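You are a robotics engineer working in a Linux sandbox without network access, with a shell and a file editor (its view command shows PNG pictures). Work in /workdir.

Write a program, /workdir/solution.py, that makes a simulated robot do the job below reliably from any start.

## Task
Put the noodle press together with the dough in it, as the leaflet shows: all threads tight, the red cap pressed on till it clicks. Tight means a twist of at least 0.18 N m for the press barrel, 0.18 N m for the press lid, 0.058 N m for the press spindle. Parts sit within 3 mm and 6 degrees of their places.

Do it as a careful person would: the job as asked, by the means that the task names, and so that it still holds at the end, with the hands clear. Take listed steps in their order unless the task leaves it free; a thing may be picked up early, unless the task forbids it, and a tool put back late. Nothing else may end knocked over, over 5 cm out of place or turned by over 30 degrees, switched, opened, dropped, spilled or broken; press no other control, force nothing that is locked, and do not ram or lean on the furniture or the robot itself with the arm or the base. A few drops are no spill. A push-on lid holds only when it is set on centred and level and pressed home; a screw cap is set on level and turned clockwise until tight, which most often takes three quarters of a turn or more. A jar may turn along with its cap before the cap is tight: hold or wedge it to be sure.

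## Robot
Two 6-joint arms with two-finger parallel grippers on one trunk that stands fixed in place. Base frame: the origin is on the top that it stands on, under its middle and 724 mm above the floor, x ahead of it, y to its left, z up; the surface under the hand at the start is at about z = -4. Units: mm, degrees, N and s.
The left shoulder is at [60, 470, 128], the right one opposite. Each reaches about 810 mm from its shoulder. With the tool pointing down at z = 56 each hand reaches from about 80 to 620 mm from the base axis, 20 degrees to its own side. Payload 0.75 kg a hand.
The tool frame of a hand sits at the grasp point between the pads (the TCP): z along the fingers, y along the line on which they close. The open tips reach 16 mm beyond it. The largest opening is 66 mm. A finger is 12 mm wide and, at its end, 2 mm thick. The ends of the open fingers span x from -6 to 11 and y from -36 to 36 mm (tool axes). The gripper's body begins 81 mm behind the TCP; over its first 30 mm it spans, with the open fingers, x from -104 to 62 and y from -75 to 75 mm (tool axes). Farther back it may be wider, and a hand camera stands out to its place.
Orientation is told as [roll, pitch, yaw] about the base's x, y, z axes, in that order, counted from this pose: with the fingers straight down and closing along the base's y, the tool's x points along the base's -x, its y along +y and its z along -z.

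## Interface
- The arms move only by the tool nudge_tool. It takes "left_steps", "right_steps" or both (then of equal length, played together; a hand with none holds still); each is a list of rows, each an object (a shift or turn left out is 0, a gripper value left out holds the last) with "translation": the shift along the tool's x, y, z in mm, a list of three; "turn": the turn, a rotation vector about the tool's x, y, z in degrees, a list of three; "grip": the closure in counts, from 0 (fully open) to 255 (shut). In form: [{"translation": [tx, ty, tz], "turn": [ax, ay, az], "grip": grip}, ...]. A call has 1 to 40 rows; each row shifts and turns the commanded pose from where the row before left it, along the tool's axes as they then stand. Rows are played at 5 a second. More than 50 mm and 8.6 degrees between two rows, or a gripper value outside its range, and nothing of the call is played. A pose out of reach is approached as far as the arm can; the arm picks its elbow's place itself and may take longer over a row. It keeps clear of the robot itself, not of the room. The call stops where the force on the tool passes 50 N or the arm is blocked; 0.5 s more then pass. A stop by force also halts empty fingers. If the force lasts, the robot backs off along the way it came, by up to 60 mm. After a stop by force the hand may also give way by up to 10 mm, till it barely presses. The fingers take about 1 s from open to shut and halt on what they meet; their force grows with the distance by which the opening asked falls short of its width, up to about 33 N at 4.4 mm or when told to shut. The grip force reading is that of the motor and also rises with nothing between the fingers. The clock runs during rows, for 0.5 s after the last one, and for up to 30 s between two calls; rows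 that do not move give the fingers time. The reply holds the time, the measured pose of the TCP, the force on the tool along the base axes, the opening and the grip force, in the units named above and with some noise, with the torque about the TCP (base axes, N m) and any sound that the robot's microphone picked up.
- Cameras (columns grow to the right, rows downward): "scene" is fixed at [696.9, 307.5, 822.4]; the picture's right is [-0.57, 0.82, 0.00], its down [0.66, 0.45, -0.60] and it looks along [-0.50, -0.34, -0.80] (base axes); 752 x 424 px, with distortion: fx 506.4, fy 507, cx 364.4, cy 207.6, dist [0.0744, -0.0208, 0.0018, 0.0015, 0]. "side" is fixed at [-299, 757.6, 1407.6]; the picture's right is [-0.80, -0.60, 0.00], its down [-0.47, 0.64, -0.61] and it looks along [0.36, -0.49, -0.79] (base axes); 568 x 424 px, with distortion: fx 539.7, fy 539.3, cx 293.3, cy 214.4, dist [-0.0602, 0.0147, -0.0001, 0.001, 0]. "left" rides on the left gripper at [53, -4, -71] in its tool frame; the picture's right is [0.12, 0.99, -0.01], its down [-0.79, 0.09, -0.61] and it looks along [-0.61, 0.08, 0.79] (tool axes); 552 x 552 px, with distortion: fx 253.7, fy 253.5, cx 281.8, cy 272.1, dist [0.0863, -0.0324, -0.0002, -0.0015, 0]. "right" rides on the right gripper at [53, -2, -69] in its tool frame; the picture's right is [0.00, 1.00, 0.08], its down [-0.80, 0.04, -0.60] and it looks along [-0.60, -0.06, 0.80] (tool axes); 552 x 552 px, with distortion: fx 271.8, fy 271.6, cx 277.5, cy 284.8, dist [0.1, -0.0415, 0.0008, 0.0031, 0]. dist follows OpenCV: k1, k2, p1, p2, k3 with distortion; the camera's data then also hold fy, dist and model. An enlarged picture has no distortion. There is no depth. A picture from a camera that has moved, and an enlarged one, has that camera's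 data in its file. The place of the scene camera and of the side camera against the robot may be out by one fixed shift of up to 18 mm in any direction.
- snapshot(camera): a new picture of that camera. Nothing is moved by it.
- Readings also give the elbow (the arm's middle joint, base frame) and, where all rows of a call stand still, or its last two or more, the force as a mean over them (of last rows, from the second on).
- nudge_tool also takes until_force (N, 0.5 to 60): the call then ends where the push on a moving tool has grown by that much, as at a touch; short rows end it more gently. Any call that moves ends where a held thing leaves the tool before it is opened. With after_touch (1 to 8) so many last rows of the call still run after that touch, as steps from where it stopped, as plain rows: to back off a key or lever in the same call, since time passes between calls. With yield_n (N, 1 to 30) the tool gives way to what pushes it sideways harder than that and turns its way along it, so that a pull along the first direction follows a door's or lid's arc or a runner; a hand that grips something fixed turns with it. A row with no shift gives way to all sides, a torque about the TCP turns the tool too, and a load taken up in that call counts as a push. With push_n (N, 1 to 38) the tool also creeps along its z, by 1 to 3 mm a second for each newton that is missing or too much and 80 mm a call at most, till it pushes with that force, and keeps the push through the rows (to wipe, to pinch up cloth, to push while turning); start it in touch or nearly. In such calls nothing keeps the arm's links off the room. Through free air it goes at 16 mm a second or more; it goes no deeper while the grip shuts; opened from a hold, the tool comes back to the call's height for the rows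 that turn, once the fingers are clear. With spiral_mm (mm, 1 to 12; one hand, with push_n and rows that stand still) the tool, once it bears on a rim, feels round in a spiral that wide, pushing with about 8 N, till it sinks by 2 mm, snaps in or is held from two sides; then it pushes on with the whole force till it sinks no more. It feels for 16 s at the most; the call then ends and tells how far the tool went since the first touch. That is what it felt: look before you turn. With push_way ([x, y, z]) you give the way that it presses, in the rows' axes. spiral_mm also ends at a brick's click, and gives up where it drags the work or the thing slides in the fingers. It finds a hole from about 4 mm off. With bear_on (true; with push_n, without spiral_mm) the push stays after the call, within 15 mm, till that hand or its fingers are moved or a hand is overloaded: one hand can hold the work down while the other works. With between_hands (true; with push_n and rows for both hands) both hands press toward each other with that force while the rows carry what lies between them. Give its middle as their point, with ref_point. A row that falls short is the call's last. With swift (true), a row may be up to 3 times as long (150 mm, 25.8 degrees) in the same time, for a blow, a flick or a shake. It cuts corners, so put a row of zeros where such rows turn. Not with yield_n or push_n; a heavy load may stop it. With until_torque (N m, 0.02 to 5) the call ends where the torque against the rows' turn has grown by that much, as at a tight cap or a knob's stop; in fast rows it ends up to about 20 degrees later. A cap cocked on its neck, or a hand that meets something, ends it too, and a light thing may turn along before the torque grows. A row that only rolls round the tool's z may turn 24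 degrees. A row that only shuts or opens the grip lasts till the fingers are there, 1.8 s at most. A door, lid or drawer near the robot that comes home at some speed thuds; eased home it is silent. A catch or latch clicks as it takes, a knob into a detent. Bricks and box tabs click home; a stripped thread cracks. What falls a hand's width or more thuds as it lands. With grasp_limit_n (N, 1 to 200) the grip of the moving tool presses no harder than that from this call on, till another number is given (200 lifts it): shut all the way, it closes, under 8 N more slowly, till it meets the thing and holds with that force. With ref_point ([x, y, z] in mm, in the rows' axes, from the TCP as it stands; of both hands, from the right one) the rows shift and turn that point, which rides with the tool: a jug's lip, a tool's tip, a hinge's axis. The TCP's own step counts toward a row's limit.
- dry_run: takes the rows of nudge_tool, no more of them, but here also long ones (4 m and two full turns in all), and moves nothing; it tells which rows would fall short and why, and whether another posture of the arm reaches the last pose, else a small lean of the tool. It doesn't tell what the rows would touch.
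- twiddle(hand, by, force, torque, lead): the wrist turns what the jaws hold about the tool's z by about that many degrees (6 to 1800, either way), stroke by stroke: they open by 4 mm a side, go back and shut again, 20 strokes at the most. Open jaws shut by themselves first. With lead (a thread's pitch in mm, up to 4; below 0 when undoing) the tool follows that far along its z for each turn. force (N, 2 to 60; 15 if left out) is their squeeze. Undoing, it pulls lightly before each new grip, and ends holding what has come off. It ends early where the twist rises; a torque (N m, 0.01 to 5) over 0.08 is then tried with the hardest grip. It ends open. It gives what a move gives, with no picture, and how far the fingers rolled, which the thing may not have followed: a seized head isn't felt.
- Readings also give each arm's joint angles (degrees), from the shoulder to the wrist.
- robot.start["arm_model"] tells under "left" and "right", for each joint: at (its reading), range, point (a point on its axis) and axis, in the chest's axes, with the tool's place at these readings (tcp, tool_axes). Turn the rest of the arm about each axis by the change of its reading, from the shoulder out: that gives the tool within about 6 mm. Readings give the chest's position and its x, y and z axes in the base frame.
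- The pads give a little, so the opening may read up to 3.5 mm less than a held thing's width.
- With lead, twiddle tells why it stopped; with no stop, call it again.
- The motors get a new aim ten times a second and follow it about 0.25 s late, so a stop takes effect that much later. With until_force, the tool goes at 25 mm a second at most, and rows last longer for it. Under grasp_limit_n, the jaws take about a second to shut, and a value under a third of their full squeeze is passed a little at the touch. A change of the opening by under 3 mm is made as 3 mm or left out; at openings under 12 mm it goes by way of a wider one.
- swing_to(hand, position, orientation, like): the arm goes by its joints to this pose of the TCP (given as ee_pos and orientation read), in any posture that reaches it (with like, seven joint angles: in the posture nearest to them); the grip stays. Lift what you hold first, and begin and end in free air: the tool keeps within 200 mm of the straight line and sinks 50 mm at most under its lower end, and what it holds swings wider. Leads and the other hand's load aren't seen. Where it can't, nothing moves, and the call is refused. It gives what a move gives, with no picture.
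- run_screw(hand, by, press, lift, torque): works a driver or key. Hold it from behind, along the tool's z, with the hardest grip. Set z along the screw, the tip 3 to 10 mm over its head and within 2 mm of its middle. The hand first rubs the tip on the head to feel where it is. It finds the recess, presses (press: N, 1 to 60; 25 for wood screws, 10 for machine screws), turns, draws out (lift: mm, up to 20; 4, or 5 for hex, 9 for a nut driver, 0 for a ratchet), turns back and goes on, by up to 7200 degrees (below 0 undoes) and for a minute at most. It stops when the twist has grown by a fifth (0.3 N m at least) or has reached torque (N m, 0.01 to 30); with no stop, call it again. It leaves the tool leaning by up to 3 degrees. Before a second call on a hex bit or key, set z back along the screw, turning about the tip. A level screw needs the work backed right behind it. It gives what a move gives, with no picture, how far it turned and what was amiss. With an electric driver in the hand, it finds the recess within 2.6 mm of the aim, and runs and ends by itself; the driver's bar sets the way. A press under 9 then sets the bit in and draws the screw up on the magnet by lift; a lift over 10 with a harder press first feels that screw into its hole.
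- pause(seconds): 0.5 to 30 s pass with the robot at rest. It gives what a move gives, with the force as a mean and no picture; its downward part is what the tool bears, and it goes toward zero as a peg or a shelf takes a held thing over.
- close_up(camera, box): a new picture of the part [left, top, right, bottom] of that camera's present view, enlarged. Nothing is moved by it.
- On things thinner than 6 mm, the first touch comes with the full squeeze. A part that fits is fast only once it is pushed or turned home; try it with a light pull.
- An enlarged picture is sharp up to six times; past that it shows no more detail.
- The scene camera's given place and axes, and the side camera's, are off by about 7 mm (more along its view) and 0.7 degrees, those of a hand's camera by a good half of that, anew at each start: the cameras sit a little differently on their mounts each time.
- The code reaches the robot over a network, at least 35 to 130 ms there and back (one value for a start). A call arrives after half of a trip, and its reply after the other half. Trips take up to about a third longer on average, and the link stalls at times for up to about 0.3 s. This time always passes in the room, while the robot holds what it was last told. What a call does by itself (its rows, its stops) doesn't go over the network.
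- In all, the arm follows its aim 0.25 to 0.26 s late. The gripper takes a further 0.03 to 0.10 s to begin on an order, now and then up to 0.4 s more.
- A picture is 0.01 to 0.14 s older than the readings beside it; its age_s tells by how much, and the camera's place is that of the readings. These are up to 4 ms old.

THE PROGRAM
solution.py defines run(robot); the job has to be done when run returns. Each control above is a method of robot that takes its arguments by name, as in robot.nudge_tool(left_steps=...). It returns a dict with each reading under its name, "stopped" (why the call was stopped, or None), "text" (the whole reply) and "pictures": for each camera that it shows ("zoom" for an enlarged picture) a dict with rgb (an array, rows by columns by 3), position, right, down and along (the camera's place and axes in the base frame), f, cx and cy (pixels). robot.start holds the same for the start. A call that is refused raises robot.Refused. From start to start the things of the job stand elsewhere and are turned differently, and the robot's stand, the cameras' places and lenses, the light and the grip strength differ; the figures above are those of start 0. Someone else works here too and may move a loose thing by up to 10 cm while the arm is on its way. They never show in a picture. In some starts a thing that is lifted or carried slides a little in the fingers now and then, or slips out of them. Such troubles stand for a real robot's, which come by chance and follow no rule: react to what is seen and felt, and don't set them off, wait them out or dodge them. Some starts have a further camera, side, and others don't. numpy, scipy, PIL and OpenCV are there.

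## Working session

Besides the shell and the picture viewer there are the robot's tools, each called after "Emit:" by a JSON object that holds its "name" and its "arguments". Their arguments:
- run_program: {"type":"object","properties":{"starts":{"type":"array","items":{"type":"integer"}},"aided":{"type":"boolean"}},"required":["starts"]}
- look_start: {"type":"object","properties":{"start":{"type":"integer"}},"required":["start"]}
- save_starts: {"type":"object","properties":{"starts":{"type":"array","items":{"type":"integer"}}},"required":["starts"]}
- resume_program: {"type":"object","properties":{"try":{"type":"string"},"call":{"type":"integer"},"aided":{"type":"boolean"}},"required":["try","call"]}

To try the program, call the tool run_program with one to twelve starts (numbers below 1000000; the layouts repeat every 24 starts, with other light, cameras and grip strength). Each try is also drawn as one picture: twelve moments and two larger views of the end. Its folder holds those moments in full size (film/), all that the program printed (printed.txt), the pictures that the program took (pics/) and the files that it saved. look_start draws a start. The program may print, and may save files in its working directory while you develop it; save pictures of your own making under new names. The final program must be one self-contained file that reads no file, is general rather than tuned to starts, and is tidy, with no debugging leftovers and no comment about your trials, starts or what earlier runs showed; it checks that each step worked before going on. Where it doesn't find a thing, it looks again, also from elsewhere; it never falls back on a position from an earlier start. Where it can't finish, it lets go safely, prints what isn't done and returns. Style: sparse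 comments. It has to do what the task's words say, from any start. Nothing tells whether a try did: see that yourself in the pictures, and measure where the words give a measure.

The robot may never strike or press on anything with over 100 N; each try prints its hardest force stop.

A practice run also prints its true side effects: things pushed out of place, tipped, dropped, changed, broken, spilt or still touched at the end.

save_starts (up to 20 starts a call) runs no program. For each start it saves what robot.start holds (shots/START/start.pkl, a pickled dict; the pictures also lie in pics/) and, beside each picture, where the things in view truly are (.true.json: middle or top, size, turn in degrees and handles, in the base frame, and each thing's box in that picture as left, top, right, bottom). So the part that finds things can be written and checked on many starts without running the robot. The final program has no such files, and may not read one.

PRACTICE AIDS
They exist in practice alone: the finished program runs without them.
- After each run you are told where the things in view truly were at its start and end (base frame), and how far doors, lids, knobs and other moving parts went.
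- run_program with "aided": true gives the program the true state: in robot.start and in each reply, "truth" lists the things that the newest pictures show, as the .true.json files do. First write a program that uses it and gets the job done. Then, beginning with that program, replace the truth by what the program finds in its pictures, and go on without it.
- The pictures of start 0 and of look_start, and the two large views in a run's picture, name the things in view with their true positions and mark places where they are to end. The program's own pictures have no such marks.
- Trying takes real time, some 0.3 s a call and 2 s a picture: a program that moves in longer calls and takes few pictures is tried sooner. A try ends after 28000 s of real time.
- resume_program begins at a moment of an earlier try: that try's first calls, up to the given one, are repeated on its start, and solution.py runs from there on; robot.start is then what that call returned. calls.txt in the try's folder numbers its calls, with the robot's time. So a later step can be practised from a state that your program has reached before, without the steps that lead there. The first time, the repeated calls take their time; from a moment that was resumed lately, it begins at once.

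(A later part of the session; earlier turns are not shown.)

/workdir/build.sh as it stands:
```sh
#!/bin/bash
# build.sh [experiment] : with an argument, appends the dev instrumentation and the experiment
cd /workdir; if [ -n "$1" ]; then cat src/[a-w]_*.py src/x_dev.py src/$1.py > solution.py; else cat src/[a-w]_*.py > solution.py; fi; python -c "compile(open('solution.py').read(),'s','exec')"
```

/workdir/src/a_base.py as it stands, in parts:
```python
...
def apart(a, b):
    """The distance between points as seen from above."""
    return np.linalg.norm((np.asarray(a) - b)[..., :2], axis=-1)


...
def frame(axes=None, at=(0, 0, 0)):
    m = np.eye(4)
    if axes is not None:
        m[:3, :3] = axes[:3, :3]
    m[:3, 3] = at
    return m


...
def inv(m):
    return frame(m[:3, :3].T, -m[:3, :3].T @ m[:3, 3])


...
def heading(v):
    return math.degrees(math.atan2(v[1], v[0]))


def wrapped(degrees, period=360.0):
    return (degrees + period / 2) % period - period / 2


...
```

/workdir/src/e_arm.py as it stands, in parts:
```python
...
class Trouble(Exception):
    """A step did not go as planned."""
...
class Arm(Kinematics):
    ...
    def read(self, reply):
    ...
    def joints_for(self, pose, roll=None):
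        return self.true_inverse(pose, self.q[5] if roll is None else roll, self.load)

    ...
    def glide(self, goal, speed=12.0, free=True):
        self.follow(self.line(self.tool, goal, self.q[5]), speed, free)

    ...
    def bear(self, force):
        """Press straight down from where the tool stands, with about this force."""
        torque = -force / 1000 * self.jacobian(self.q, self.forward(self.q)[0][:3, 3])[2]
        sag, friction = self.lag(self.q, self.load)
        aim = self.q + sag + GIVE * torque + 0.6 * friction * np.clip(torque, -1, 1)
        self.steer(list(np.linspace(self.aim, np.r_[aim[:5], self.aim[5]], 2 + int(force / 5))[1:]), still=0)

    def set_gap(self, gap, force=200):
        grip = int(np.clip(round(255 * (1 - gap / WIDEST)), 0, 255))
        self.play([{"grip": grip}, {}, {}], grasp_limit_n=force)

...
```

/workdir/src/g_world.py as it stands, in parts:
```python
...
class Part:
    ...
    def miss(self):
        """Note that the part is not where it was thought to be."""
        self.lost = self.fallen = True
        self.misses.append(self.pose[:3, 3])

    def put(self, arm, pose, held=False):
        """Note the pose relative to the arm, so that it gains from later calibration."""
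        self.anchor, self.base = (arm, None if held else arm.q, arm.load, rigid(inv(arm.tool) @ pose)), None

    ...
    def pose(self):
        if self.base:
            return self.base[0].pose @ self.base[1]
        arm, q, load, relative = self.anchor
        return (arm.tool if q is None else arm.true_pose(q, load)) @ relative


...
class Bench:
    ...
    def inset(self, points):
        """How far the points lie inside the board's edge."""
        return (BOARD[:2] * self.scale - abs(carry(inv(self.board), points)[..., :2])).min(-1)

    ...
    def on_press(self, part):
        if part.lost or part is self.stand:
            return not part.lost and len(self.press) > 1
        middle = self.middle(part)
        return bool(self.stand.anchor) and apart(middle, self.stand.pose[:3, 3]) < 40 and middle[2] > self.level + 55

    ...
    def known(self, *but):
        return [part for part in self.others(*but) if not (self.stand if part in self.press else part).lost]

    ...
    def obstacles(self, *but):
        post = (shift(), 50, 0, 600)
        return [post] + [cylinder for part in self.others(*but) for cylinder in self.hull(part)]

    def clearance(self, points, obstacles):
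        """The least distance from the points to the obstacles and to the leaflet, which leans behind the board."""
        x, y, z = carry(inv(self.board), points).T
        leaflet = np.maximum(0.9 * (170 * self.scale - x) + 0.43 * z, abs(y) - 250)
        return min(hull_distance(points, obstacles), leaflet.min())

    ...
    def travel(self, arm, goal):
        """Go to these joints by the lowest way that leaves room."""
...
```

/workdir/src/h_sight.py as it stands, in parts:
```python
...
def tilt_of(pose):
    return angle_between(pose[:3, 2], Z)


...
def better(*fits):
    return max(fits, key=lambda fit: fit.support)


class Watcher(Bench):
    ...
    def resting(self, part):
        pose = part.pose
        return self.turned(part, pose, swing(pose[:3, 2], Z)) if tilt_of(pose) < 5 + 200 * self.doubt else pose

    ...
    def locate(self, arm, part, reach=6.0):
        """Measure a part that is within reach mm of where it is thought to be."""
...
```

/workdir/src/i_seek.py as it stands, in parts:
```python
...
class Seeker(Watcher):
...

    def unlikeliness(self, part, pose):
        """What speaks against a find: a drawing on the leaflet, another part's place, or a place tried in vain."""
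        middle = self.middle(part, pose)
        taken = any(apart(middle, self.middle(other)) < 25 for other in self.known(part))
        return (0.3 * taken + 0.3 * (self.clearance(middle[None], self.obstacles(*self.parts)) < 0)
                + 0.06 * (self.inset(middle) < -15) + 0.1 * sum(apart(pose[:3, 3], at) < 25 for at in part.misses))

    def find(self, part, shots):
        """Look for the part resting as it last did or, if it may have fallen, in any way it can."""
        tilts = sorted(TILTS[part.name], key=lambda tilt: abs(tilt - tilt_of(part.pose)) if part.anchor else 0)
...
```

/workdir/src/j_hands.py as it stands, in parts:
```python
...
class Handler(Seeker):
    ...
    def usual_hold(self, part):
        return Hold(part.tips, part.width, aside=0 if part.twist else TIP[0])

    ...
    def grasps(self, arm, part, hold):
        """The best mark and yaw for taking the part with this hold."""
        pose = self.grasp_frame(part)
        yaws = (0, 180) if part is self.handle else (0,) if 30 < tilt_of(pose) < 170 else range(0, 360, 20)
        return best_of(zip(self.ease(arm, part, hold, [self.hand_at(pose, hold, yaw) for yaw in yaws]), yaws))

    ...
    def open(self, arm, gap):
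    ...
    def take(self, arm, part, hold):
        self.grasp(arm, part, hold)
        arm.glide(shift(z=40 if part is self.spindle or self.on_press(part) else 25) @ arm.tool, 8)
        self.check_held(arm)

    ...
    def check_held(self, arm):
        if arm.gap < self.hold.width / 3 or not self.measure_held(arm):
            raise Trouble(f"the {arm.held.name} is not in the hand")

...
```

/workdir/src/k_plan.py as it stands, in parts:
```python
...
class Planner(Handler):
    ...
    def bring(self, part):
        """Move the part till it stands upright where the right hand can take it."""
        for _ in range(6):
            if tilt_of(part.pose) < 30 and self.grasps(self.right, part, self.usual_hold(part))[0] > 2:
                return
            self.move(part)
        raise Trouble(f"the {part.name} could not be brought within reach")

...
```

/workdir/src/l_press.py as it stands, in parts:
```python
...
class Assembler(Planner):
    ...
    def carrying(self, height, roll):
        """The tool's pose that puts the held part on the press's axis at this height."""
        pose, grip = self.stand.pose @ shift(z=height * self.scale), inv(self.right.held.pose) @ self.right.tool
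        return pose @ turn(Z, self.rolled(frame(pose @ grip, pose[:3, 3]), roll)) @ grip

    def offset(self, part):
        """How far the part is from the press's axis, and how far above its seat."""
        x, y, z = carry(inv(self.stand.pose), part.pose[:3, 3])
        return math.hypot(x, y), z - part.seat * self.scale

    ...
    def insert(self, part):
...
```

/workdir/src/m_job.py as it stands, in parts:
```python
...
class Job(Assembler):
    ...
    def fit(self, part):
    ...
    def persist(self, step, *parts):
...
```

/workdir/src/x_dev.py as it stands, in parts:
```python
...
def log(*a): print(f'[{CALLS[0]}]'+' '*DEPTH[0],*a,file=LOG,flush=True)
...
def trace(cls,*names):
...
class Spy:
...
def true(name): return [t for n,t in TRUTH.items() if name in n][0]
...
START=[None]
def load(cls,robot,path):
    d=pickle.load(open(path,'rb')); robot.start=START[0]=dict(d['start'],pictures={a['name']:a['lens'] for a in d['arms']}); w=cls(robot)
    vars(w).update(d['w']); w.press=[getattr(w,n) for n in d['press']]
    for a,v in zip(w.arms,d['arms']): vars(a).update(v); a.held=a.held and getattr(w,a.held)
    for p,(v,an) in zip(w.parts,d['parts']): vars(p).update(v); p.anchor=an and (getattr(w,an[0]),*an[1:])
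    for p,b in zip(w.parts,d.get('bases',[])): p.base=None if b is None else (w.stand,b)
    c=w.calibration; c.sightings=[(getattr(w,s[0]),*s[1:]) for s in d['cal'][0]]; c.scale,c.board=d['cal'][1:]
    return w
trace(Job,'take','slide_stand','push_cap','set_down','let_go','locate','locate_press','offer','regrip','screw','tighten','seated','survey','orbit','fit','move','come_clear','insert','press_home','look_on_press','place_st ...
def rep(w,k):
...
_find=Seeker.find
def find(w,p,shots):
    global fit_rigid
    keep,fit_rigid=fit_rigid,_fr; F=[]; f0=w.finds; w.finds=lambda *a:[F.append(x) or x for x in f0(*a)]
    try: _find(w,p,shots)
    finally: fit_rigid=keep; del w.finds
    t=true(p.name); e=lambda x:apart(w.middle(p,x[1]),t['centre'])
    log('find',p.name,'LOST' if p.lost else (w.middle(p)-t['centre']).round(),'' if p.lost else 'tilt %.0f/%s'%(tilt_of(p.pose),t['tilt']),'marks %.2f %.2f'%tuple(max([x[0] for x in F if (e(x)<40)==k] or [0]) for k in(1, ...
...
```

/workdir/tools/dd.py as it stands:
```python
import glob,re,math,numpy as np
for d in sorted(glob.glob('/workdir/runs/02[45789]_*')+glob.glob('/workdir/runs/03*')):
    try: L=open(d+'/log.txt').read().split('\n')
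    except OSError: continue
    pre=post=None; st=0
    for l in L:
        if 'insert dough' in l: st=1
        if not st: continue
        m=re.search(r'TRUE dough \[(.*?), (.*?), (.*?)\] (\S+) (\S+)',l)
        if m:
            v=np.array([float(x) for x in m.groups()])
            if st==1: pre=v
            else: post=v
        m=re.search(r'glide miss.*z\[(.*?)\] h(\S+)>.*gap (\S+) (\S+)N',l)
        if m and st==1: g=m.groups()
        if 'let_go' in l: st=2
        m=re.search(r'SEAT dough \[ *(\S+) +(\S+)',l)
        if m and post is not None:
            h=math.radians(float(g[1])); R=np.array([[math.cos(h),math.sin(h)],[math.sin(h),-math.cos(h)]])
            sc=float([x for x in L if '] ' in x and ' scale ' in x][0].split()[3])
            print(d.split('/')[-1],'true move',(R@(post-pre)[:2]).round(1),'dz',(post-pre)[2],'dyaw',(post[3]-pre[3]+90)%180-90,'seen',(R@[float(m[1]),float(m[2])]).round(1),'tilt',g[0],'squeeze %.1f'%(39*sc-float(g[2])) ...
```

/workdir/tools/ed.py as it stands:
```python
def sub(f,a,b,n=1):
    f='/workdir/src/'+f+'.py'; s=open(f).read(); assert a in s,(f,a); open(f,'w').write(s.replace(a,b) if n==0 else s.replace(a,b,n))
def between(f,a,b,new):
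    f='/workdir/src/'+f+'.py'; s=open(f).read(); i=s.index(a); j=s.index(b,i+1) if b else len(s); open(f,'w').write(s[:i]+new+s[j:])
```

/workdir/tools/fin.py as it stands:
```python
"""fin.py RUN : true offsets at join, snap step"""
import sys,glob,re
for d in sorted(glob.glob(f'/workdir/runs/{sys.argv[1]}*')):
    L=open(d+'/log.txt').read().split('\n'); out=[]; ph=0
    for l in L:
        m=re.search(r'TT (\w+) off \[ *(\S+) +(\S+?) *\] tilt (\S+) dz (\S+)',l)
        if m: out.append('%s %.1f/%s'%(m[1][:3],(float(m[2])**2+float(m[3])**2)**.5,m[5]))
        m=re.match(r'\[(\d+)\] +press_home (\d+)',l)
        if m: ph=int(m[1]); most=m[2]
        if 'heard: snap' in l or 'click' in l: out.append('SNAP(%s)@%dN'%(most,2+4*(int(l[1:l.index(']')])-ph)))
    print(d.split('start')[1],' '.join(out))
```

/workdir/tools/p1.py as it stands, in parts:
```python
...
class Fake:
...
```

```bash
cd /workdir/tools && python - <<'E'
from ed import *
sub('h_sight','''    return max(fits, key=lambda fit: fit.support)''','''    return max(fits, key=lambda fit: fit.support - 0.05 * (tilt_of(fit.pose) > 170))''')
between('i_seek','    def unlikeliness','    def find(','''    def unlikeliness(self, part, pose):
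        """What speaks against a find, such as another part's place or one that was tried in vain."""
        middle = self.middle(part, pose)
        taken = any(apart(middle, self.middle(other)) < 25 for other in self.known(part))
        drawn = self.clearance(middle[None], self.obstacles(*self.parts)) < 0
        tried = sum(apart(pose[:3, 3], at) < 25 for at in part.misses)
        return 0.3 * taken + 0.3 * drawn + 0.1 * tried + 0.06 * (self.inset(middle) < -15) + 0.05 * (tilt_of(pose) > 170)

''')
E
cd .. && ./build.sh xx && awk 'length>120{print FILENAME": "FNR": "length}' src/[a-w]_*.py
```

```text
src/g_world.py: 186: 121
src/i_seek.py: 92: 121
src/i_seek.py: 101: 121
```

Emit:
{"name": "run_program", "arguments": {"starts": [107,108,109,110,111,112,113,114], "aided": true}}

```text
start 107: the program ran to its end; ended at 1073 s after 613 calls; force stops 0; side effects: none; picture: runs/030_start107/film.png
truly, at the start (base frame, mm): noodle press stand middle [353.0, 27.0, 38.0], turned -87.0 degrees; brass noodle die middle [266.0, 199.0, 8.0], turned 134.0 degrees; noodle dough middle [390.0, 152.0, 27.0], turned 60.0 degrees; white piston middle [229.0, 309.0, 15.0], turned 24.0 degrees; black cross handle middle [258.0, -221.0, 17.0], turned -97.0 degrees; press barrel middle [459.0, 332.0, 31.0], turned 41.0 degrees; press lid middle [331.0, -112.0, 17.0], turned 163.0 degrees; press spindle middle [364.0, -230.0, 47.0], turned 144.0 degrees; red end cap middle [203.0, 194.0, 11.0], turned -49.0 degrees; beech board middle [327.0, 12.0, 8.0], turned -97.0 degrees; noodle press leaflet middle [615.0, -29.0, 124.0], turned -95.0 degrees
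truly, at the end (base frame, mm): noodle press stand middle [244.0, -69.0, 38.0], turned -98.0 degrees; brass noodle die middle [244.0, -68.0, 75.0], turned 82.0 degrees; noodle dough middle [244.0, -71.0, 104.0], turned 45.0 degrees; white piston middle [244.0, -68.0, 140.0], turned 7.0 degrees; black cross handle middle [244.0, -69.0, 224.0], turned 156.0 degrees; press barrel middle [244.0, -69.0, 108.0], turned 64.0 degrees; press lid middle [244.0, -69.0, 157.0], turned -174.0 degrees; press spindle middle [244.0, -69.0, 197.0], turned 160.0 degrees; red end cap middle [244.0, -69.0, 239.0], turned -168.0 degrees; napkin middle [690.0, 417.0, 12.0], its own corners [[637.0, 305.0, 1.0], [681.0, 381.0, -8.0], [733.0, 504.0, -8.0], [637.0, 397.0, 17.0]], 17% lying open
The noodle press is assembled.
calls 613 real 1694

start 108: the program ran to its end; ended at 1110 s after 619 calls; force stops 0; side effects: none; picture: runs/030_start108/film.png
truly, at the start (base frame, mm): noodle press stand middle [293.0, -21.0, 43.0], turned -98.0 degrees; brass noodle die middle [169.0, 258.0, 14.0], turned -57.0 degrees; noodle dough middle [337.0, -124.0, 32.0], turned 19.0 degrees; white piston middle [268.0, 248.0, 21.0], turned 178.0 degrees; black cross handle middle [292.0, -289.0, 23.0], turned -88.0 degrees; press barrel middle [447.0, 264.0, 36.0], turned -73.0 degrees; press lid middle [415.0, -115.0, 23.0], turned -81.0 degrees; press spindle middle [401.0, -283.0, 51.0], turned 54.0 degrees; red end cap middle [187.0, -180.0, 17.0], turned -70.0 degrees; napkin middle [615.0, 440.0, 19.0], its own corners [[577.0, 322.0, 8.0], [610.0, 403.0, -1.0], [645.0, 532.0, -1.0], [565.0, 413.0, 24.0]], 17% lying open
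truly, at the end (base frame, mm): noodle press stand middle [248.0, -59.0, 43.0], turned -100.0 degrees; brass noodle die middle [247.0, -60.0, 78.0], turned 9.0 degrees; noodle dough middle [249.0, -60.0, 106.0], turned 41.0 degrees; white piston middle [248.0, -59.0, 141.0], turned 81.0 degrees; black cross handle middle [248.0, -60.0, 222.0], turned 136.0 degrees; press barrel middle [248.0, -59.0, 111.0], turned -38.0 degrees; press lid middle [248.0, -59.0, 157.0], turned 77.0 degrees; press spindle middle [248.0, -59.0, 196.0], turned 139.0 degrees; red end cap middle [248.0, -59.0, 237.0], turned 89.0 degrees; napkin middle [615.0, 440.0, 19.0], its own corners [[577.0, 322.0, 8.0], [610.0, 403.0, -1.0], [645.0, 532.0, -1.0], [565.0, 413.0, 24.0]], 17% lying open
Setback: the right arm was stopped: stopped in row 4 (right hand): the held thing left the tool; the commanded pose is now the measured one
The noodle press is assembled.
calls 619 real 1690

start 109: the program ran to its end; ended at 1221 s after 668 calls; force stops 0; side effects: none; picture: runs/030_start109/film.png
truly, at the start (base frame, mm): noodle press stand middle [386.0, 43.0, 37.0], turned -107.0 degrees; brass noodle die middle [259.0, 89.0, 7.0], turned -101.0 degrees; noodle dough middle [376.0, 332.0, 26.0], turned -167.0 degrees; white piston middle [256.0, 316.0, 15.0], turned 78.0 degrees; black cross handle middle [315.0, -261.0, 16.0], turned 100.0 degrees; press barrel middle [423.0, 233.0, 29.0], turned 106.0 degrees; press lid middle [403.0, -164.0, 16.0], turned 92.0 degrees; press spindle middle [431.0, -245.0, 45.0], turned -125.0 degrees; red end cap middle [209.0, 58.0, 10.0], turned 116.0 degrees; beech board middle [356.0, -13.0, 7.0], turned -88.0 degrees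; noodle press leaflet middle [626.0, -26.0, 124.0], turned -88.0 degrees
truly, at the end (base frame, mm): noodle press stand middle [282.0, -104.0, 37.0], turned -119.0 degrees; brass noodle die middle [282.0, -104.0, 72.0], turned -116.0 degrees; noodle dough middle [282.0, -104.0, 100.0], turned -85.0 degrees; white piston middle [283.0, -104.0, 136.0], turned 76.0 degrees; black cross handle middle [282.0, -104.0, 217.0], turned -43.0 degrees; press barrel middle [282.0, -104.0, 105.0], turned 86.0 degrees; press lid middle [282.0, -104.0, 152.0], turned 9.0 degrees; press spindle middle [282.0, -104.0, 191.0], turned 138.0 degrees; red end cap middle [282.0, -104.0, 232.0], turned -111.0 degrees; napkin middle [649.0, 438.0, 12.0], its own corners [[610.0, 321.0, 1.0], [644.0, 401.0, -8.0], [680.0, 530.0, -8.0], [599.0, 412.0, 17.0]], 17% lying open
Setback: the right arm was stopped: stopped in row 6 (right hand): the held thing left the tool; the commanded pose is now the measured one
Setback: the right arm was stopped: stopped in row 10 (right hand): the held thing left the tool; the commanded pose is now the measured one
The noodle press is assembled.
calls 668 real 1781

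start 110: the program ran to its end; ended at 1200 s after 676 calls; force stops 0; side effects: none; picture: runs/030_start110/film.png
truly, at the start (base frame, mm): noodle press stand middle [341.0, 41.0, 39.0], turned 28.0 degrees; brass noodle die middle [215.0, 39.0, 10.0], turned 170.0 degrees; noodle dough middle [278.0, 199.0, 28.0], turned -135.0 degrees; white piston middle [228.0, 212.0, 17.0], turned 116.0 degrees; black cross handle middle [295.0, -263.0, 19.0], turned 94.0 degrees; press barrel middle [390.0, 251.0, 32.0], turned 3.0 degrees; press lid middle [311.0, -157.0, 19.0], turned -35.0 degrees; press spindle middle [386.0, -262.0, 47.0], turned 34.0 degrees; red end cap middle [187.0, -169.0, 12.0], turned 62.0 degrees; beech board middle [324.0, -28.0, 10.0], turned -91.0 degrees; noodle press leaflet middle [593.0, -38.0, 126.0], turned -90.0 degrees
truly, at the end (base frame, mm): noodle press stand middle [360.0, -130.0, 39.0], turned 6.0 degrees; brass noodle die middle [360.0, -130.0, 74.0], turned 149.0 degrees; noodle dough middle [361.0, -128.0, 102.0], turned 158.0 degrees; white piston middle [360.0, -129.0, 137.0], turned 60.0 degrees; black cross handle middle [360.0, -130.0, 219.0], turned 156.0 degrees; press barrel middle [360.0, -130.0, 106.0], turned -114.0 degrees; press lid middle [360.0, -130.0, 153.0], turned 15.0 degrees; press spindle middle [360.0, -130.0, 192.0], turned -110.0 degrees; red end cap middle [187.0, -169.0, 12.0], turned 62.0 degrees; napkin middle [634.0, 425.0, 15.0], its own corners [[591.0, 309.0, 3.0], [628.0, 388.0, -6.0], [669.0, 516.0, -6.0], [583.0, 401.0, 20.0]], 17% lying open
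Setback: there is no way to move the cap
Setback: there is no way to move the cap
Setback: there is no way to move the cap
Setback: there is no way to move the cap
Setback: there is no way to move the cap
Setback: there is no way to move the cap
Setback: there is no way to move the cap
Setback: there is no way to move the cap
Setback: there is no way to move the cap
Setback: there is no way to move the cap
Not done: cap not fitted.
calls 676 real 1658

start 111: the program ran to its end; ended at 977 s after 569 calls; force stops 0; side effects: none; picture: runs/030_start111/film.png
truly, at the start (base frame, mm): noodle press stand middle [317.0, 22.0, 45.0], turned -18.0 degrees; brass noodle die middle [249.0, -126.0, 15.0], turned 37.0 degrees; noodle dough middle [321.0, 243.0, 34.0], turned -7.0 degrees; white piston middle [225.0, 306.0, 23.0], turned 162.0 degrees; black cross handle middle [279.0, -245.0, 24.0], turned -87.0 degrees; press barrel middle [424.0, 321.0, 38.0], turned -38.0 degrees; press lid middle [351.0, -194.0, 24.0], turned 142.0 degrees; press spindle middle [386.0, -262.0, 53.0], turned 29.0 degrees; red end cap middle [156.0, -98.0, 18.0], turned -64.0 degrees; beech board middle [310.0, -10.0, 15.0], turned -91.0 degrees; noodle press leaflet middle [579.0, -54.0, 132.0], turned -92.0 degrees
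truly, at the end (base frame, mm): noodle press stand middle [355.0, -128.0, 45.0], turned -47.0 degrees; brass noodle die middle [355.0, -128.0, 80.0], turned 30.0 degrees; noodle dough middle [355.0, -127.0, 108.0], turned -91.0 degrees; white piston middle [355.0, -128.0, 144.0], turned 78.0 degrees; black cross handle middle [355.0, -128.0, 226.0], turned 72.0 degrees; press barrel middle [355.0, -128.0, 113.0], turned -154.0 degrees; press lid middle [355.0, -128.0, 160.0], turned -115.0 degrees; press spindle middle [355.0, -128.0, 199.0], turned 67.0 degrees; red end cap middle [355.0, -128.0, 240.0], turned 18.0 degrees; napkin middle [620.0, 435.0, 20.0], its own corners [[576.0, 320.0, 9.0], [614.0, 398.0, 0.0], [656.0, 525.0, 0.0], [569.0, 411.0, 25.0]], 17% lying open
The noodle press is assembled.
calls 569 real 1531

start 112: the program ran to its end; ended at 1107 s after 595 calls; force stops 0; side effects: none; picture: runs/030_start112/film.png
truly, at the start (base frame, mm): noodle press stand middle [373.0, 63.0, 46.0], turned 80.0 degrees; brass noodle die middle [261.0, -18.0, 15.0], turned 63.0 degrees; noodle dough middle [438.0, -47.0, 35.0], turned 34.0 degrees; white piston middle [179.0, 56.0, 23.0], turned 7.0 degrees; black cross handle middle [318.0, -253.0, 25.0], turned 92.0 degrees; press barrel middle [285.0, 374.0, 38.0], turned -174.0 degrees; press lid middle [486.0, -306.0, 25.0], turned -21.0 degrees; press spindle middle [427.0, -264.0, 54.0], turned 115.0 degrees; red end cap middle [303.0, -123.0, 18.0], turned 92.0 degrees; beech board middle [343.0, -3.0, 15.0], turned -85.0 degrees; noodle press leaflet middle [624.0, 4.0, 132.0], turned -86.0 degrees
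truly, at the end (base frame, mm): noodle press stand middle [263.0, -81.0, 46.0], turned 66.0 degrees; brass noodle die middle [264.0, -81.0, 83.0], turned 65.0 degrees; noodle dough middle [265.0, -82.0, 112.0], turned 66.0 degrees; white piston middle [263.0, -81.0, 148.0], turned -13.0 degrees; black cross handle middle [263.0, -81.0, 233.0], turned -17.0 degrees; press barrel middle [263.0, -81.0, 116.0], turned -117.0 degrees; press lid middle [263.0, -81.0, 165.0], turned 72.0 degrees; press spindle middle [263.0, -81.0, 205.0], turned 76.0 degrees; red end cap middle [263.0, -81.0, 247.0], turned -2.0 degrees; napkin middle [634.0, 459.0, 20.0], its own corners [[597.0, 340.0, 8.0], [630.0, 421.0, 0.0], [663.0, 551.0, 0.0], [584.0, 431.0, 25.0]], 17% lying open
Setback: the barrel is not where it was
Setback: the fingers did not close on the barrel
The noodle press is assembled.
calls 595 real 1716

start 113: the program ran to its end; ended at 921 s after 525 calls; force stops 0; side effects: none; picture: runs/030_start113/film.png
truly, at the start (base frame, mm): noodle press stand middle [390.0, 28.0, 46.0], turned 167.0 degrees; brass noodle die middle [192.0, 281.0, 15.0], turned 72.0 degrees; noodle dough middle [352.0, 256.0, 34.0], turned -168.0 degrees; white piston middle [181.0, 48.0, 23.0], turned -92.0 degrees; black cross handle middle [293.0, -282.0, 24.0], turned -89.0 degrees; press barrel middle [304.0, 344.0, 36.0], turned -41.0 degrees; press lid middle [435.0, 174.0, 25.0], turned 97.0 degrees; press spindle middle [395.0, -299.0, 54.0], turned -33.0 degrees; red end cap middle [230.0, -97.0, 18.0], turned -104.0 degrees; beech board middle [328.0, -38.0, 15.0], turned -89.0 degrees; noodle press leaflet middle [602.0, -58.0, 131.0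], turned -88.0 degrees
truly, at the end (base frame, mm): noodle press stand middle [385.0, -147.0, 46.0], turned 148.0 degrees; brass noodle die middle [385.0, -147.0, 83.0], turned 170.0 degrees; noodle dough middle [386.0, -147.0, 112.0], turned 135.0 degrees; white piston middle [386.0, -147.0, 149.0], turned -128.0 degrees; black cross handle middle [385.0, -147.0, 234.0], turned 104.0 degrees; press barrel middle [385.0, -147.0, 117.0], turned 112.0 degrees; press lid middle [385.0, -147.0, 166.0], turned 172.0 degrees; press spindle middle [385.0, -147.0, 207.0], turned 14.0 degrees; red end cap middle [385.0, -147.0, 249.0], turned 29.0 degrees; napkin middle [626.0, 407.0, 19.0], its own corners [[587.0, 289.0, 8.0], [621.0, 370.0, -1.0], [657.0, 498.0, -1.0], [575.0, 381.0, 24.0]], 17% lying open
The noodle press is assembled.
calls 525 real 1495

start 114: the program ran to its end; ended at 1154 s after 669 calls; force stops 0; side effects: none; picture: runs/030_start114/film.png
truly, at the start (base frame, mm): noodle press stand middle [307.0, 4.0, 46.0], turned -140.0 degrees; brass noodle die middle [184.0, 223.0, 16.0], turned -153.0 degrees; noodle dough middle [441.0, 334.0, 35.0], turned -52.0 degrees; white piston middle [248.0, 202.0, 24.0], turned 155.0 degrees; black cross handle middle [314.0, -238.0, 25.0], turned 79.0 degrees; press barrel middle [297.0, 140.0, 39.0], turned 19.0 degrees; press lid middle [471.0, -110.0, 25.0], turned 42.0 degrees; press spindle middle [424.0, -229.0, 54.0], turned -117.0 degrees; red end cap middle [267.0, -197.0, 19.0], turned -141.0 degrees; beech board middle [334.0, 11.0, 16.0], turned -83.0 degrees; noodle press leaflet middle [612.0, 43.0, 133.0], turned -83.0 degrees
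truly, at the end (base frame, mm): noodle press stand middle [260.0, -87.0, 46.0], turned -153.0 degrees; brass noodle die middle [261.0, -87.0, 82.0], turned -105.0 degrees; noodle dough middle [262.0, -86.0, 110.0], turned 150.0 degrees; white piston middle [260.0, -87.0, 146.0], turned -142.0 degrees; black cross handle middle [260.0, -87.0, 229.0], turned -24.0 degrees; press barrel middle [260.0, -87.0, 115.0], turned 93.0 degrees; press lid middle [260.0, -87.0, 162.0], turned -88.0 degrees; press spindle middle [260.0, -87.0, 202.0], turned 156.0 degrees; red end cap middle [260.0, -87.0, 244.0], turned 164.0 degrees; napkin middle [585.0, 490.0, 21.0], its own corners [[557.0, 370.0, 9.0], [583.0, 453.0, 1.0], [608.0, 584.0, 1.0], [537.0, 460.0, 26.0]], 17% lying open
Setback: there is no room to take the piston
Setback: the right arm was stopped: stopped in row 6 (right hand): the held thing left the tool; the commanded pose is now the measured one
The noodle press is assembled.
calls 669 real 1749
```

```bash
cd /workdir; python tools/rs.py 030; python tools/fin.py 030; python tools/dd.py | grep ^030; grep "find cap" runs/030_start110/log.txt | head -3; cat > /tmp/t1.py <<'E'
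import sys; sys.path.insert(0,'/workdir/tools')
from p1 import *
src=open('/workdir/src/x_dev.py').read(); START=[None]; exec(src[src.index('def load('):src.index('trace(Job')])
w=load(P,Fake(2),'/workdir/runs/030_start110/state_handle.pkl'); p=w.cap; a=w.right
print(p.pose.round(2),tilt_of(p.pose),w.level,w.inset(p.pose[:3,3]),w.doubt,w.resting(p).round(2), w.grasps(a,p,w.usual_hold(p)))
E
python /tmp/t1.py
```

```text
== 107 (L11) OK 613 calls 1072.7 s
== 108 (L12) OK 619 calls 1110.4 s
    169 insert die | row 4: the held thing left the tool
== 109 (L13) OK 668 calls 1221.0 s
    125 slide_stand | row 6: the held thing left the tool
    345 insert dough | row 10: the held thing left the tool
== 110 (L14) FAIL after ['handle'] 676 calls 1199.5 s
    486 insert handle | there is no way to move the cap
    508 survey | there is no way to move the cap
    528 survey | there is no way to move the cap
    548 survey | there is no way to move the cap
    568 survey | there is no way to move the cap
    588 survey | there is no way to move the cap
    608 survey | there is no way to move the cap
    628 survey | there is no way to move the cap
== 111 (L15) OK 569 calls 976.7 s
== 112 (L16) OK 595 calls 1106.7 s
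    66 take left barrel | the barrel is not where it was
    103 take left barrel | the fingers did not close on the barrel
== 113 (L17) OK 525 calls 921.3 s
== 114 (L18) OK 669 calls 1154.0 s
    312 take right piston | there is no room to take the piston
    469 take right spindle | row 6: the held thing left the tool
107 die 1.4/-0.1 bar 0.0/0.6 dou 2.0/0.3 pis 0.0/-1.6 lid 0.0/0.0 spi 0.0/-0.5 han 0.0/-0.7 SNAP(66)@38N cap 0.0/-0.1
108 die 1.0/0.4 bar 0.0/0.8 dou 1.4/0.1 pis 0.0/-0.9 lid 0.0/1.1 spi 0.0/0.1 han 1.0/0.2 SNAP(66)@42N cap 0.0/0.3
109 die 0.0/0.9 bar 0.0/0.3 dou 0.0/0.6 pis 1.4/-0.9 lid 0.0/1.1 spi 0.0/-0.1 han 0.0/0.6 SNAP(30)@22N cap 0.0/0.5
110 die 0.0/0.2 bar 0.0/-0.4 dou 2.2/-0.0 pis 1.0/-1.3 lid 0.0/-0.2 spi 0.0/-0.3 han 0.0/-0.3
111 die 0.0/-0.2 bar 0.0/-0.8 dou 2.0/-0.5 pis 1.4/-1.1 lid 0.0/-0.1 spi 0.0/-0.3 han 0.0/-0.7 SNAP(66)@42N cap 0.0/0.3
112 die 1.4/-0.3 bar 0.0/-0.6 dou 3.6/-0.9 pis 0.0/-0.9 lid 0.0/-0.3 spi 0.0/-0.9 han 0.0/-0.3 SNAP(30)@22N cap 0.0/0.3
113 die 1.4/0.0 bar 0.0/-0.2 dou 1.0/0.3 pis 0.0/-1.2 lid 0.0/0.2 spi 0.0/-0.4 han 0.0/-0.4 SNAP(66)@34N cap 0.0/1.0
114 die 1.4/0.0 bar 0.0/0.6 dou 3.2/0.6 pis 0.0/-0.5 lid 0.0/0.3 spi 0.0/-0.0 han 1.0/-0.2 SNAP(66)@46N cap 0.0/0.6
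030_start107 true move [ 1.8 -0.9] dz -44.0 dyaw -1.0 seen [ 1.9 -1.2] tilt 0.  0.1 squeeze 4.1 5.6
030_start108 true move [ 0.5 -1.3] dz -40.0 dyaw -3.0 seen [ 0.9 -1. ] tilt  0.3 -0.  squeeze 3.2 4.0
030_start109 true move [ 0.8 -0.5] dz -41.0 dyaw 2.0 seen [ 0.7 -0.1] tilt  0.1 -0.1 squeeze 5.0 4.4
030_start110 true move [-1.5  1.3] dz -45.0 dyaw 6.0 seen [-1.6  0.4] tilt -0.3  0.1 squeeze 4.4 4.1
030_start111 true move [-0.8  0.7] dz -46.0 dyaw -2.0 seen [-0.5  0.8] tilt -0.2  0.2 squeeze 3.1 4.2
030_start112 true move [ 1.2 -4.1] dz -45.0 dyaw 3.0 seen [ 1. -3.] tilt  0.1 -0.1 squeeze 5.4 5.5
030_start113 true move [ 0.  -1.4] dz -46.0 dyaw 0.0 seen [-0.1 -0.5] tilt -0.2 -0.1 squeeze 3.7 4.8
030_start114 true move [-2.3 -2.2] dz -44.0 dyaw 0.0 seen [-2.  -1.2] tilt 0.2 0.4 squeeze 4.2 5.8
[22]  find cap [ 24.   3. -16.] tilt 2/0 marks 0.58 0.00 36
[67]  find cap [-3.  3. -8.] tilt 2/0 marks 0.63 0.00 216
[508]  find cap [ -4.   3. -10.] tilt 2/0 marks 0.63 0.00 1421
[[   1.     -0.02    0.03  182.26]
 [   0.03    1.     -0.03 -165.7 ]
 [  -0.03    0.03    1.     -7.05]
 [   0.      0.      0.      1.  ]] 2.699207472316164 4.912991848742697 19.193932272310235 0.001851851851851852 [[   1.     -0.03   -0.    182.52]
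 [   0.03    1.      0.   -165.94]
 [  -0.     -0.      1.     -7.06]
 [   0.      0.      0.      1.  ]] (np.float64(-28.398090793372692), 280)
```

```bash
cd /workdir && cat > src/x14.py <<'E'
def run(robot):
    START[0]=robot.start; w=Job(Spy(robot)); w.persist(w.prepare); w.persist(w.fit,w.die)
    p=w.dough; a=w.right
    def drop(v):
        h=w.usual_hold(p)._replace(height=40 if v==2 else 36)
        if not w.on_press(p): w.bring(p)
        w.take(a,p,h)
        z=119 if v==2 else 125
        if w.offset(p)[0]>20: w.travel(a,a.joints_for(w.carrying(z+20,0),0))
        a.glide(w.carrying(z+9,0)); a.glide(w.carrying(z,0),6); w.check_held(a); before=p.pose; held=inv(a.tool)@before
        g=a.gap; F=a.reply['right_gripper_force']
        p.put(a,before); a.held,a.load=None,0.
        if v!=4: a.bear(0)
        t0=dict(true('dough')); d0=dict(true('die'))
        if v==3: a.set_gap(a.gap+7,3)
        a.set_gap(66,3 if v in(1,4) else 200)
        tool=a.tool; at=(tool@held)[:3,3]; p.put(a,frame(at=[*at[:2],w.stand.pose[2,3]+80*w.scale]))
        if not w.locate(a,p,12): p.miss(); raise Trouble('fell')
        t1=true('dough'); R=tool[:3,:3]
        log('DROP',v,*((p.pose[:3,3]-at)*[1,1,0]@R)[:2].round(2),*(np.subtract(t1['centre'],t0['centre'])@R).round(2),wrapped(t1['yaw']-t0['yaw']),t0['tilt'],round(39*w.scale-g,1),F,round(wrapped(t0['yaw']-heading(R[:,0]),180)),*(np.subtract(t0['centre'],d0['centre'])@R)[:2].round(1))
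    for k in range(45):
        if time.time()-T0<2100: w.persist(drop,k%5)
E
./build.sh x14
```

```text
(no output)
```

Emit:
{"name": "run_program", "arguments": {"starts": [108,112,97,91,111,113], "aided": true}}

```text
start 108: the program crashed; ended at 1281 s after 645 calls; force stops 0; side effects: none; picture: runs/031_start108/film.png
truly, at the start (base frame, mm): noodle press stand middle [293.0, -21.0, 43.0], turned -98.0 degrees; brass noodle die middle [169.0, 258.0, 14.0], turned -57.0 degrees; noodle dough middle [337.0, -124.0, 32.0], turned 19.0 degrees; white piston middle [268.0, 248.0, 21.0], turned 178.0 degrees; black cross handle middle [292.0, -289.0, 23.0], turned -88.0 degrees; press barrel middle [447.0, 264.0, 36.0], turned -73.0 degrees; press lid middle [415.0, -115.0, 23.0], turned -81.0 degrees; press spindle middle [401.0, -283.0, 51.0], turned 54.0 degrees; red end cap middle [187.0, -180.0, 17.0], turned -70.0 degrees; napkin middle [615.0, 440.0, 19.0], its own corners [[577.0, 322.0, 8.0], [610.0, 403.0, -1.0], [645.0, 532.0, -1.0], [565.0, 413.0, 24.0]], 17% lying open
truly, at the end (base frame, mm): noodle press stand middle [250.0, -58.0, 43.0], turned -100.0 degrees; brass noodle die middle [249.0, -59.0, 78.0], turned -72.0 degrees; noodle dough middle [247.0, -60.0, 106.0], turned 23.0 degrees; white piston middle [268.0, 248.0, 21.0], turned 178.0 degrees; black cross handle middle [292.0, -289.0, 23.0], turned -88.0 degrees; press barrel middle [378.0, -192.0, 53.0], turned 110.0 degrees; press lid middle [415.0, -115.0, 23.0], turned -81.0 degrees; press spindle middle [401.0, -283.0, 51.0], turned 54.0 degrees; red end cap middle [343.0, -385.0, 17.0], turned -110.0 degrees; beech board middle [322.0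, -57.0, 14.0], turned -88.0 degrees
Setback: the right arm was stopped: stopped in row 8 (right hand): the held thing left the tool; the commanded pose is now the measured one
Setback: there is no way to move the dough
Setback: there is no way to move the dough
Setback: there is no way to move the dough
Setback: there is no way to move the dough
Setback: there is no way to move the dough
Setback: there is no way to move the dough
Setback: there is no way to move the dough
Setback: there is no way to move the dough
Setback: there is no way to move the dough
Traceback (most recent call last):
  File "solution.py", line 2011, in run
    if time.time()-T0<2100: w.persist(drop,k%5)
                            ~~~~~~~~~^^^^^^^^^^
  File "solution.py", line 1857, in persist
    raise Trouble("too many setbacks")
<run_path>.Trouble: too many setbacks

start 112: the program crashed; ended at 1093 s after 521 calls; force stops 0; side effects: none; picture: runs/031_start112/film.png
truly, at the start (base frame, mm): noodle press stand middle [373.0, 63.0, 46.0], turned 80.0 degrees; brass noodle die middle [261.0, -18.0, 15.0], turned 63.0 degrees; noodle dough middle [438.0, -47.0, 35.0], turned 34.0 degrees; white piston middle [179.0, 56.0, 23.0], turned 7.0 degrees; black cross handle middle [318.0, -253.0, 25.0], turned 92.0 degrees; press barrel middle [285.0, 374.0, 38.0], turned -174.0 degrees; press lid middle [486.0, -306.0, 25.0], turned -21.0 degrees; press spindle middle [427.0, -264.0, 54.0], turned 115.0 degrees; red end cap middle [303.0, -123.0, 18.0], turned 92.0 degrees; beech board middle [343.0, -3.0, 15.0], turned -85.0 degrees; noodle press leaflet middle [624.0, 4.0, 132.0], turned -86.0 degrees
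truly, at the end (base frame, mm): noodle press stand middle [266.0, -92.0, 46.0], turned 66.0 degrees; brass noodle die middle [265.0, -92.0, 83.0], turned 65.0 degrees; noodle dough middle [430.0, -65.0, 29.0], turned 39.0 degrees; white piston middle [179.0, 55.0, 23.0], turned 7.0 degrees; black cross handle middle [318.0, -253.0, 25.0], turned 92.0 degrees; press barrel middle [409.0, -150.0, 56.0], turned 132.0 degrees; press lid middle [485.0, -306.0, 25.0], turned -21.0 degrees; press spindle middle [427.0, -265.0, 54.0], turned 115.0 degrees; red end cap middle [321.0, -355.0, 18.0], turned 112.0 degrees; beech board middle [343.0, -3.0, 15.0], turned -85.0 degrees; noodle press leaflet middle [624.0, 4.0, 132.0], turned -86.0 degrees; napkin middle [634.0, 459.0, 20.0], its own corners [[597.0, 340.0, 8.0], [630.0, 421.0, 0.0], [663.0, 551.0, 0.0], [584.0, 431.0, 25.0]], 17% lying open
Setback: the fingers did not close on the dough
Setback: the fingers did not close on the dough
Setback: the fingers did not close on the dough
Setback: the fingers did not close on the dough
Setback: the fingers did not close on the dough
Setback: the fingers did not close on the dough
Setback: the fingers did not close on the dough
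Setback: the fingers did not close on the dough
Setback: the fingers did not close on the dough
Setback: the fingers did not close on the dough
Traceback (most recent call last):
  File "solution.py", line 2011, in run
    if time.time()-T0<2100: w.persist(drop,k%5)
                            ~~~~~~~~~^^^^^^^^^^
  File "solution.py", line 1857, in persist
    raise Trouble("too many setbacks")
<run_path>.Trouble: too many setbacks

start 97: the program crashed; ended at 1303 s after 681 calls; force stops 0; side effects: none; picture: runs/031_start97/film.png
truly, at the start (base frame, mm): noodle press stand middle [402.0, -17.0, 38.0], turned -30.0 degrees; brass noodle die middle [271.0, 133.0, 8.0], turned 33.0 degrees; noodle dough middle [326.0, -157.0, 27.0], turned 34.0 degrees; white piston middle [240.0, 238.0, 16.0], turned 157.0 degrees; black cross handle middle [328.0, -301.0, 17.0], turned -85.0 degrees; press barrel middle [400.0, 197.0, 31.0], turned 72.0 degrees; press lid middle [500.0, -319.0, 18.0], turned 106.0 degrees; press spindle middle [443.0, -331.0, 46.0], turned -158.0 degrees; red end cap middle [287.0, -26.0, 11.0], turned 147.0 degrees; beech board middle [346.0, -62.0, 8.0], turned -85.0 degrees; noodle press leaflet middle [633.0, -38.0, 125.0], turned -83.0 degrees
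truly, at the end (base frame, mm): noodle press stand middle [402.0, -181.0, 38.0], turned -42.0 degrees; brass noodle die middle [402.0, -181.0, 74.0], turned -27.0 degrees; noodle dough middle [389.0, -333.0, 22.0], turned -57.0 degrees; white piston middle [241.0, 237.0, 16.0], turned 157.0 degrees; black cross handle middle [306.0, -324.0, 14.0], turned -74.0 degrees; press barrel middle [258.0, -100.0, 48.0], turned 141.0 degrees; press lid middle [500.0, -319.0, 18.0], turned 106.0 degrees; press spindle middle [443.0, -332.0, 46.0], turned -158.0 degrees; red end cap middle [287.0, -26.0, 11.0], turned 147.0 degrees; beech board middle [346.0, -62.0, 8.0], turned -85.0 degrees; noodle press leaflet middle [633.0, -38.0, 125.0], turned -83.0 degrees; napkin middle [630.0, 422.0, 13.0], its own corners [[597.0, 302.0, 1.0], [627.0, 384.0, -8.0], [656.0, 515.0, -8.0], [581.0, 393.0, 18.0]], 17% lying open
Setback: the fingers did not close on the dough
Setback: the fingers did not close on the dough
Setback: the fingers did not close on the dough
Setback: the fingers did not close on the dough
Setback: the fingers did not close on the dough
Setback: the fingers did not close on the dough
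Setback: the fingers did not close on the dough
Setback: the fingers did not close on the dough
Setback: the fingers did not close on the dough
Setback: the fingers did not close on the dough
Traceback (most recent call last):
  File "solution.py", line 2011, in run
    if time.time()-T0<2100: w.persist(drop,k%5)
                            ~~~~~~~~~^^^^^^^^^^
  File "solution.py", line 1857, in persist
    raise Trouble("too many setbacks")
<run_path>.Trouble: too many setbacks

start 91: the program crashed; ended at 1250 s after 652 calls; force stops 0; side effects: none; picture: runs/031_start91/film.png
truly, at the start (base frame, mm): noodle press stand middle [311.0, 29.0, 39.0], turned 101.0 degrees; brass noodle die middle [191.0, 168.0, 8.0], turned 107.0 degrees; noodle dough middle [362.0, -83.0, 27.0], turned 61.0 degrees; white piston middle [256.0, 298.0, 16.0], turned 21.0 degrees; black cross handle middle [314.0, -287.0, 18.0], turned -78.0 degrees; press barrel middle [450.0, 301.0, 31.0], turned -76.0 degrees; press lid middle [502.0, -327.0, 18.0], turned -91.0 degrees; press spindle middle [444.0, -308.0, 47.0], turned -99.0 degrees; red end cap middle [207.0, -152.0, 11.0], turned 0.0 degrees; napkin middle [629.0, 429.0, 13.0], its own corners [[592.0, 311.0, 2.0], [625.0, 392.0, -7.0], [659.0, 521.0, -7.0], [579.0, 402.0, 18.0]], 17% lying open
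truly, at the end (base frame, mm): noodle press stand middle [389.0, -164.0, 39.0], turned 78.0 degrees; brass noodle die middle [388.0, -164.0, 75.0], turned 76.0 degrees; noodle dough middle [467.0, -246.0, 22.0], turned 50.0 degrees; white piston middle [256.0, 298.0, 16.0], turned 21.0 degrees; black cross handle middle [314.0, -287.0, 18.0], turned -78.0 degrees; press barrel middle [269.0, -173.0, 49.0], turned -86.0 degrees; press lid middle [502.0, -327.0, 18.0], turned -91.0 degrees; press spindle middle [444.0, -308.0, 47.0], turned -99.0 degrees; red end cap middle [207.0, -153.0, 11.0], turned 0.0 degrees; beech board middle [349.0, -35.0, 8.0], turned -87.0 degrees; noodle press leaflet middle [613.0, -36.0, 125.0], turned -87.0 degrees; napkin middle [629.0, 429.0, 13.0], its own corners [[592.0, 311.0, 2.0], [625.0, 392.0, -7.0], [659.0, 521.0, -7.0], [579.0, 402.0, 18.0]], 17% lying open
Setback: the left arm was stopped: stopped in row 11 (left hand): the held thing left the tool; the commanded pose is now the measured one
Setback: the fingers did not close on the dough
Setback: the fingers did not close on the dough
Setback: the fingers did not close on the dough
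Setback: the fingers did not close on the dough
Setback: the fingers did not close on the dough
Setback: the fingers did not close on the dough
Setback: the fingers did not close on the dough
Setback: the fingers did not close on the dough
Setback: the fingers did not close on the dough
Setback: the fingers did not close on the dough
Traceback (most recent call last):
  File "solution.py", line 2011, in run
    if time.time()-T0<2100: w.persist(drop,k%5)
                            ~~~~~~~~~^^^^^^^^^^
  File "solution.py", line 1857, in persist
    raise Trouble("too many setbacks")
<run_path>.Trouble: too many setbacks

start 111: the program crashed; ended at 1115 s after 531 calls; force stops 0; side effects: none; picture: runs/031_start111/film.png
truly, at the start (base frame, mm): noodle press stand middle [317.0, 22.0, 45.0], turned -18.0 degrees; brass noodle die middle [249.0, -126.0, 15.0], turned 37.0 degrees; noodle dough middle [321.0, 243.0, 34.0], turned -7.0 degrees; white piston middle [225.0, 306.0, 23.0], turned 162.0 degrees; black cross handle middle [279.0, -245.0, 24.0], turned -87.0 degrees; press barrel middle [424.0, 321.0, 38.0], turned -38.0 degrees; press lid middle [351.0, -194.0, 24.0], turned 142.0 degrees; press spindle middle [386.0, -262.0, 53.0], turned 29.0 degrees; red end cap middle [156.0, -98.0, 18.0], turned -64.0 degrees; beech board middle [310.0, -10.0, 15.0], turned -91.0 degrees; noodle press leaflet middle [579.0, -54.0, 132.0], turned -92.0 degrees
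truly, at the end (base frame, mm): noodle press stand middle [359.0, -129.0, 45.0], turned -32.0 degrees; brass noodle die middle [360.0, -129.0, 80.0], turned -135.0 degrees; noodle dough middle [446.0, -218.0, 29.0], turned -136.0 degrees; white piston middle [225.0, 306.0, 23.0], turned 162.0 degrees; black cross handle middle [279.0, -245.0, 24.0], turned -87.0 degrees; press barrel middle [202.0, -188.0, 55.0], turned 52.0 degrees; press lid middle [208.0, -56.0, 24.0], turned 163.0 degrees; press spindle middle [386.0, -263.0, 53.0], turned 29.0 degrees; red end cap middle [156.0, -98.0, 18.0], turned -64.0 degrees; beech board middle [310.0, -10.0, 15.0], turned -91.0 degrees; noodle press leaflet middle [579.0, -54.0, 132.0], turned -92.0 degrees; napkin middle [620.0, 435.0, 20.0], its own corners [[576.0, 320.0, 9.0], [614.0, 398.0, 0.0], [656.0, 525.0, 0.0], [569.0, 411.0, 25.0]], 17% lying open
Setback: the dough is not where it was
Setback: the fingers did not close on the dough
Setback: the fingers did not close on the dough
Setback: the fingers did not close on the dough
Setback: the fingers did not close on the dough
Setback: the fingers did not close on the dough
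Setback: the fingers did not close on the dough
Setback: the fingers did not close on the dough
Setback: the fingers did not close on the dough
Setback: the fingers did not close on the dough
Setback: the fingers did not close on the dough
Traceback (most recent call last):
  File "solution.py", line 2011, in run
    if time.time()-T0<2100: w.persist(drop,k%5)
                            ~~~~~~~~~^^^^^^^^^^
  File "solution.py", line 1857, in persist
    raise Trouble("too many setbacks")
<run_path>.Trouble: too many setbacks

start 113: the program crashed; ended at 1108 s after 553 calls; force stops 0; side effects: none; picture: runs/031_start113/film.png
truly, at the start (base frame, mm): noodle press stand middle [390.0, 28.0, 46.0], turned 167.0 degrees; brass noodle die middle [192.0, 281.0, 15.0], turned 72.0 degrees; noodle dough middle [352.0, 256.0, 34.0], turned -168.0 degrees; white piston middle [181.0, 48.0, 23.0], turned -92.0 degrees; black cross handle middle [293.0, -282.0, 24.0], turned -89.0 degrees; press barrel middle [304.0, 344.0, 36.0], turned -41.0 degrees; press lid middle [435.0, 174.0, 25.0], turned 97.0 degrees; press spindle middle [395.0, -299.0, 54.0], turned -33.0 degrees; red end cap middle [230.0, -97.0, 18.0], turned -104.0 degrees; beech board middle [328.0, -38.0, 15.0], turned -89.0 degrees; noodle press leaflet middle [602.0, -58.0, 131.0], turned -88.0 degrees
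truly, at the end (base frame, mm): noodle press stand middle [388.0, -147.0, 46.0], turned 153.0 degrees; brass noodle die middle [388.0, -148.0, 83.0], turned 177.0 degrees; noodle dough middle [453.0, -264.0, 29.0], turned -154.0 degrees; white piston middle [180.0, 42.0, 23.0], turned -92.0 degrees; black cross handle middle [292.0, -288.0, 24.0], turned -89.0 degrees; press barrel middle [267.0, 4.0, 56.0], turned 81.0 degrees; press lid middle [435.0, 168.0, 25.0], turned 97.0 degrees; press spindle middle [394.0, -307.0, 54.0], turned -33.0 degrees; red end cap middle [230.0, -103.0, 18.0], turned -104.0 degrees; beech board middle [327.0, -46.0, 15.0], turned -89.0 degrees; noodle press leaflet middle [602.0, -58.0, 131.0], turned -88.0 degrees; napkin middle [626.0, 407.0, 19.0], its own corners [[587.0, 289.0, 8.0], [621.0, 370.0, -1.0], [657.0, 498.0, -1.0], [575.0, 381.0, 24.0]], 17% lying open
Setback: the fingers did not close on the dough
Setback: the fingers did not close on the dough
Setback: the fingers did not close on the dough
Setback: the fingers did not close on the dough
Setback: the fingers did not close on the dough
Setback: the fingers did not close on the dough
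Setback: the fingers did not close on the dough
Setback: the fingers did not close on the dough
Setback: the fingers did not close on the dough
Setback: the fingers did not close on the dough
Traceback (most recent call last):
  File "solution.py", line 2011, in run
    if time.time()-T0<2100: w.persist(drop,k%5)
                            ~~~~~~~~~^^^^^^^^^^
  File "solution.py", line 1857, in persist
    raise Trouble("too many setbacks")
<run_path>.Trouble: too many setbacks
```

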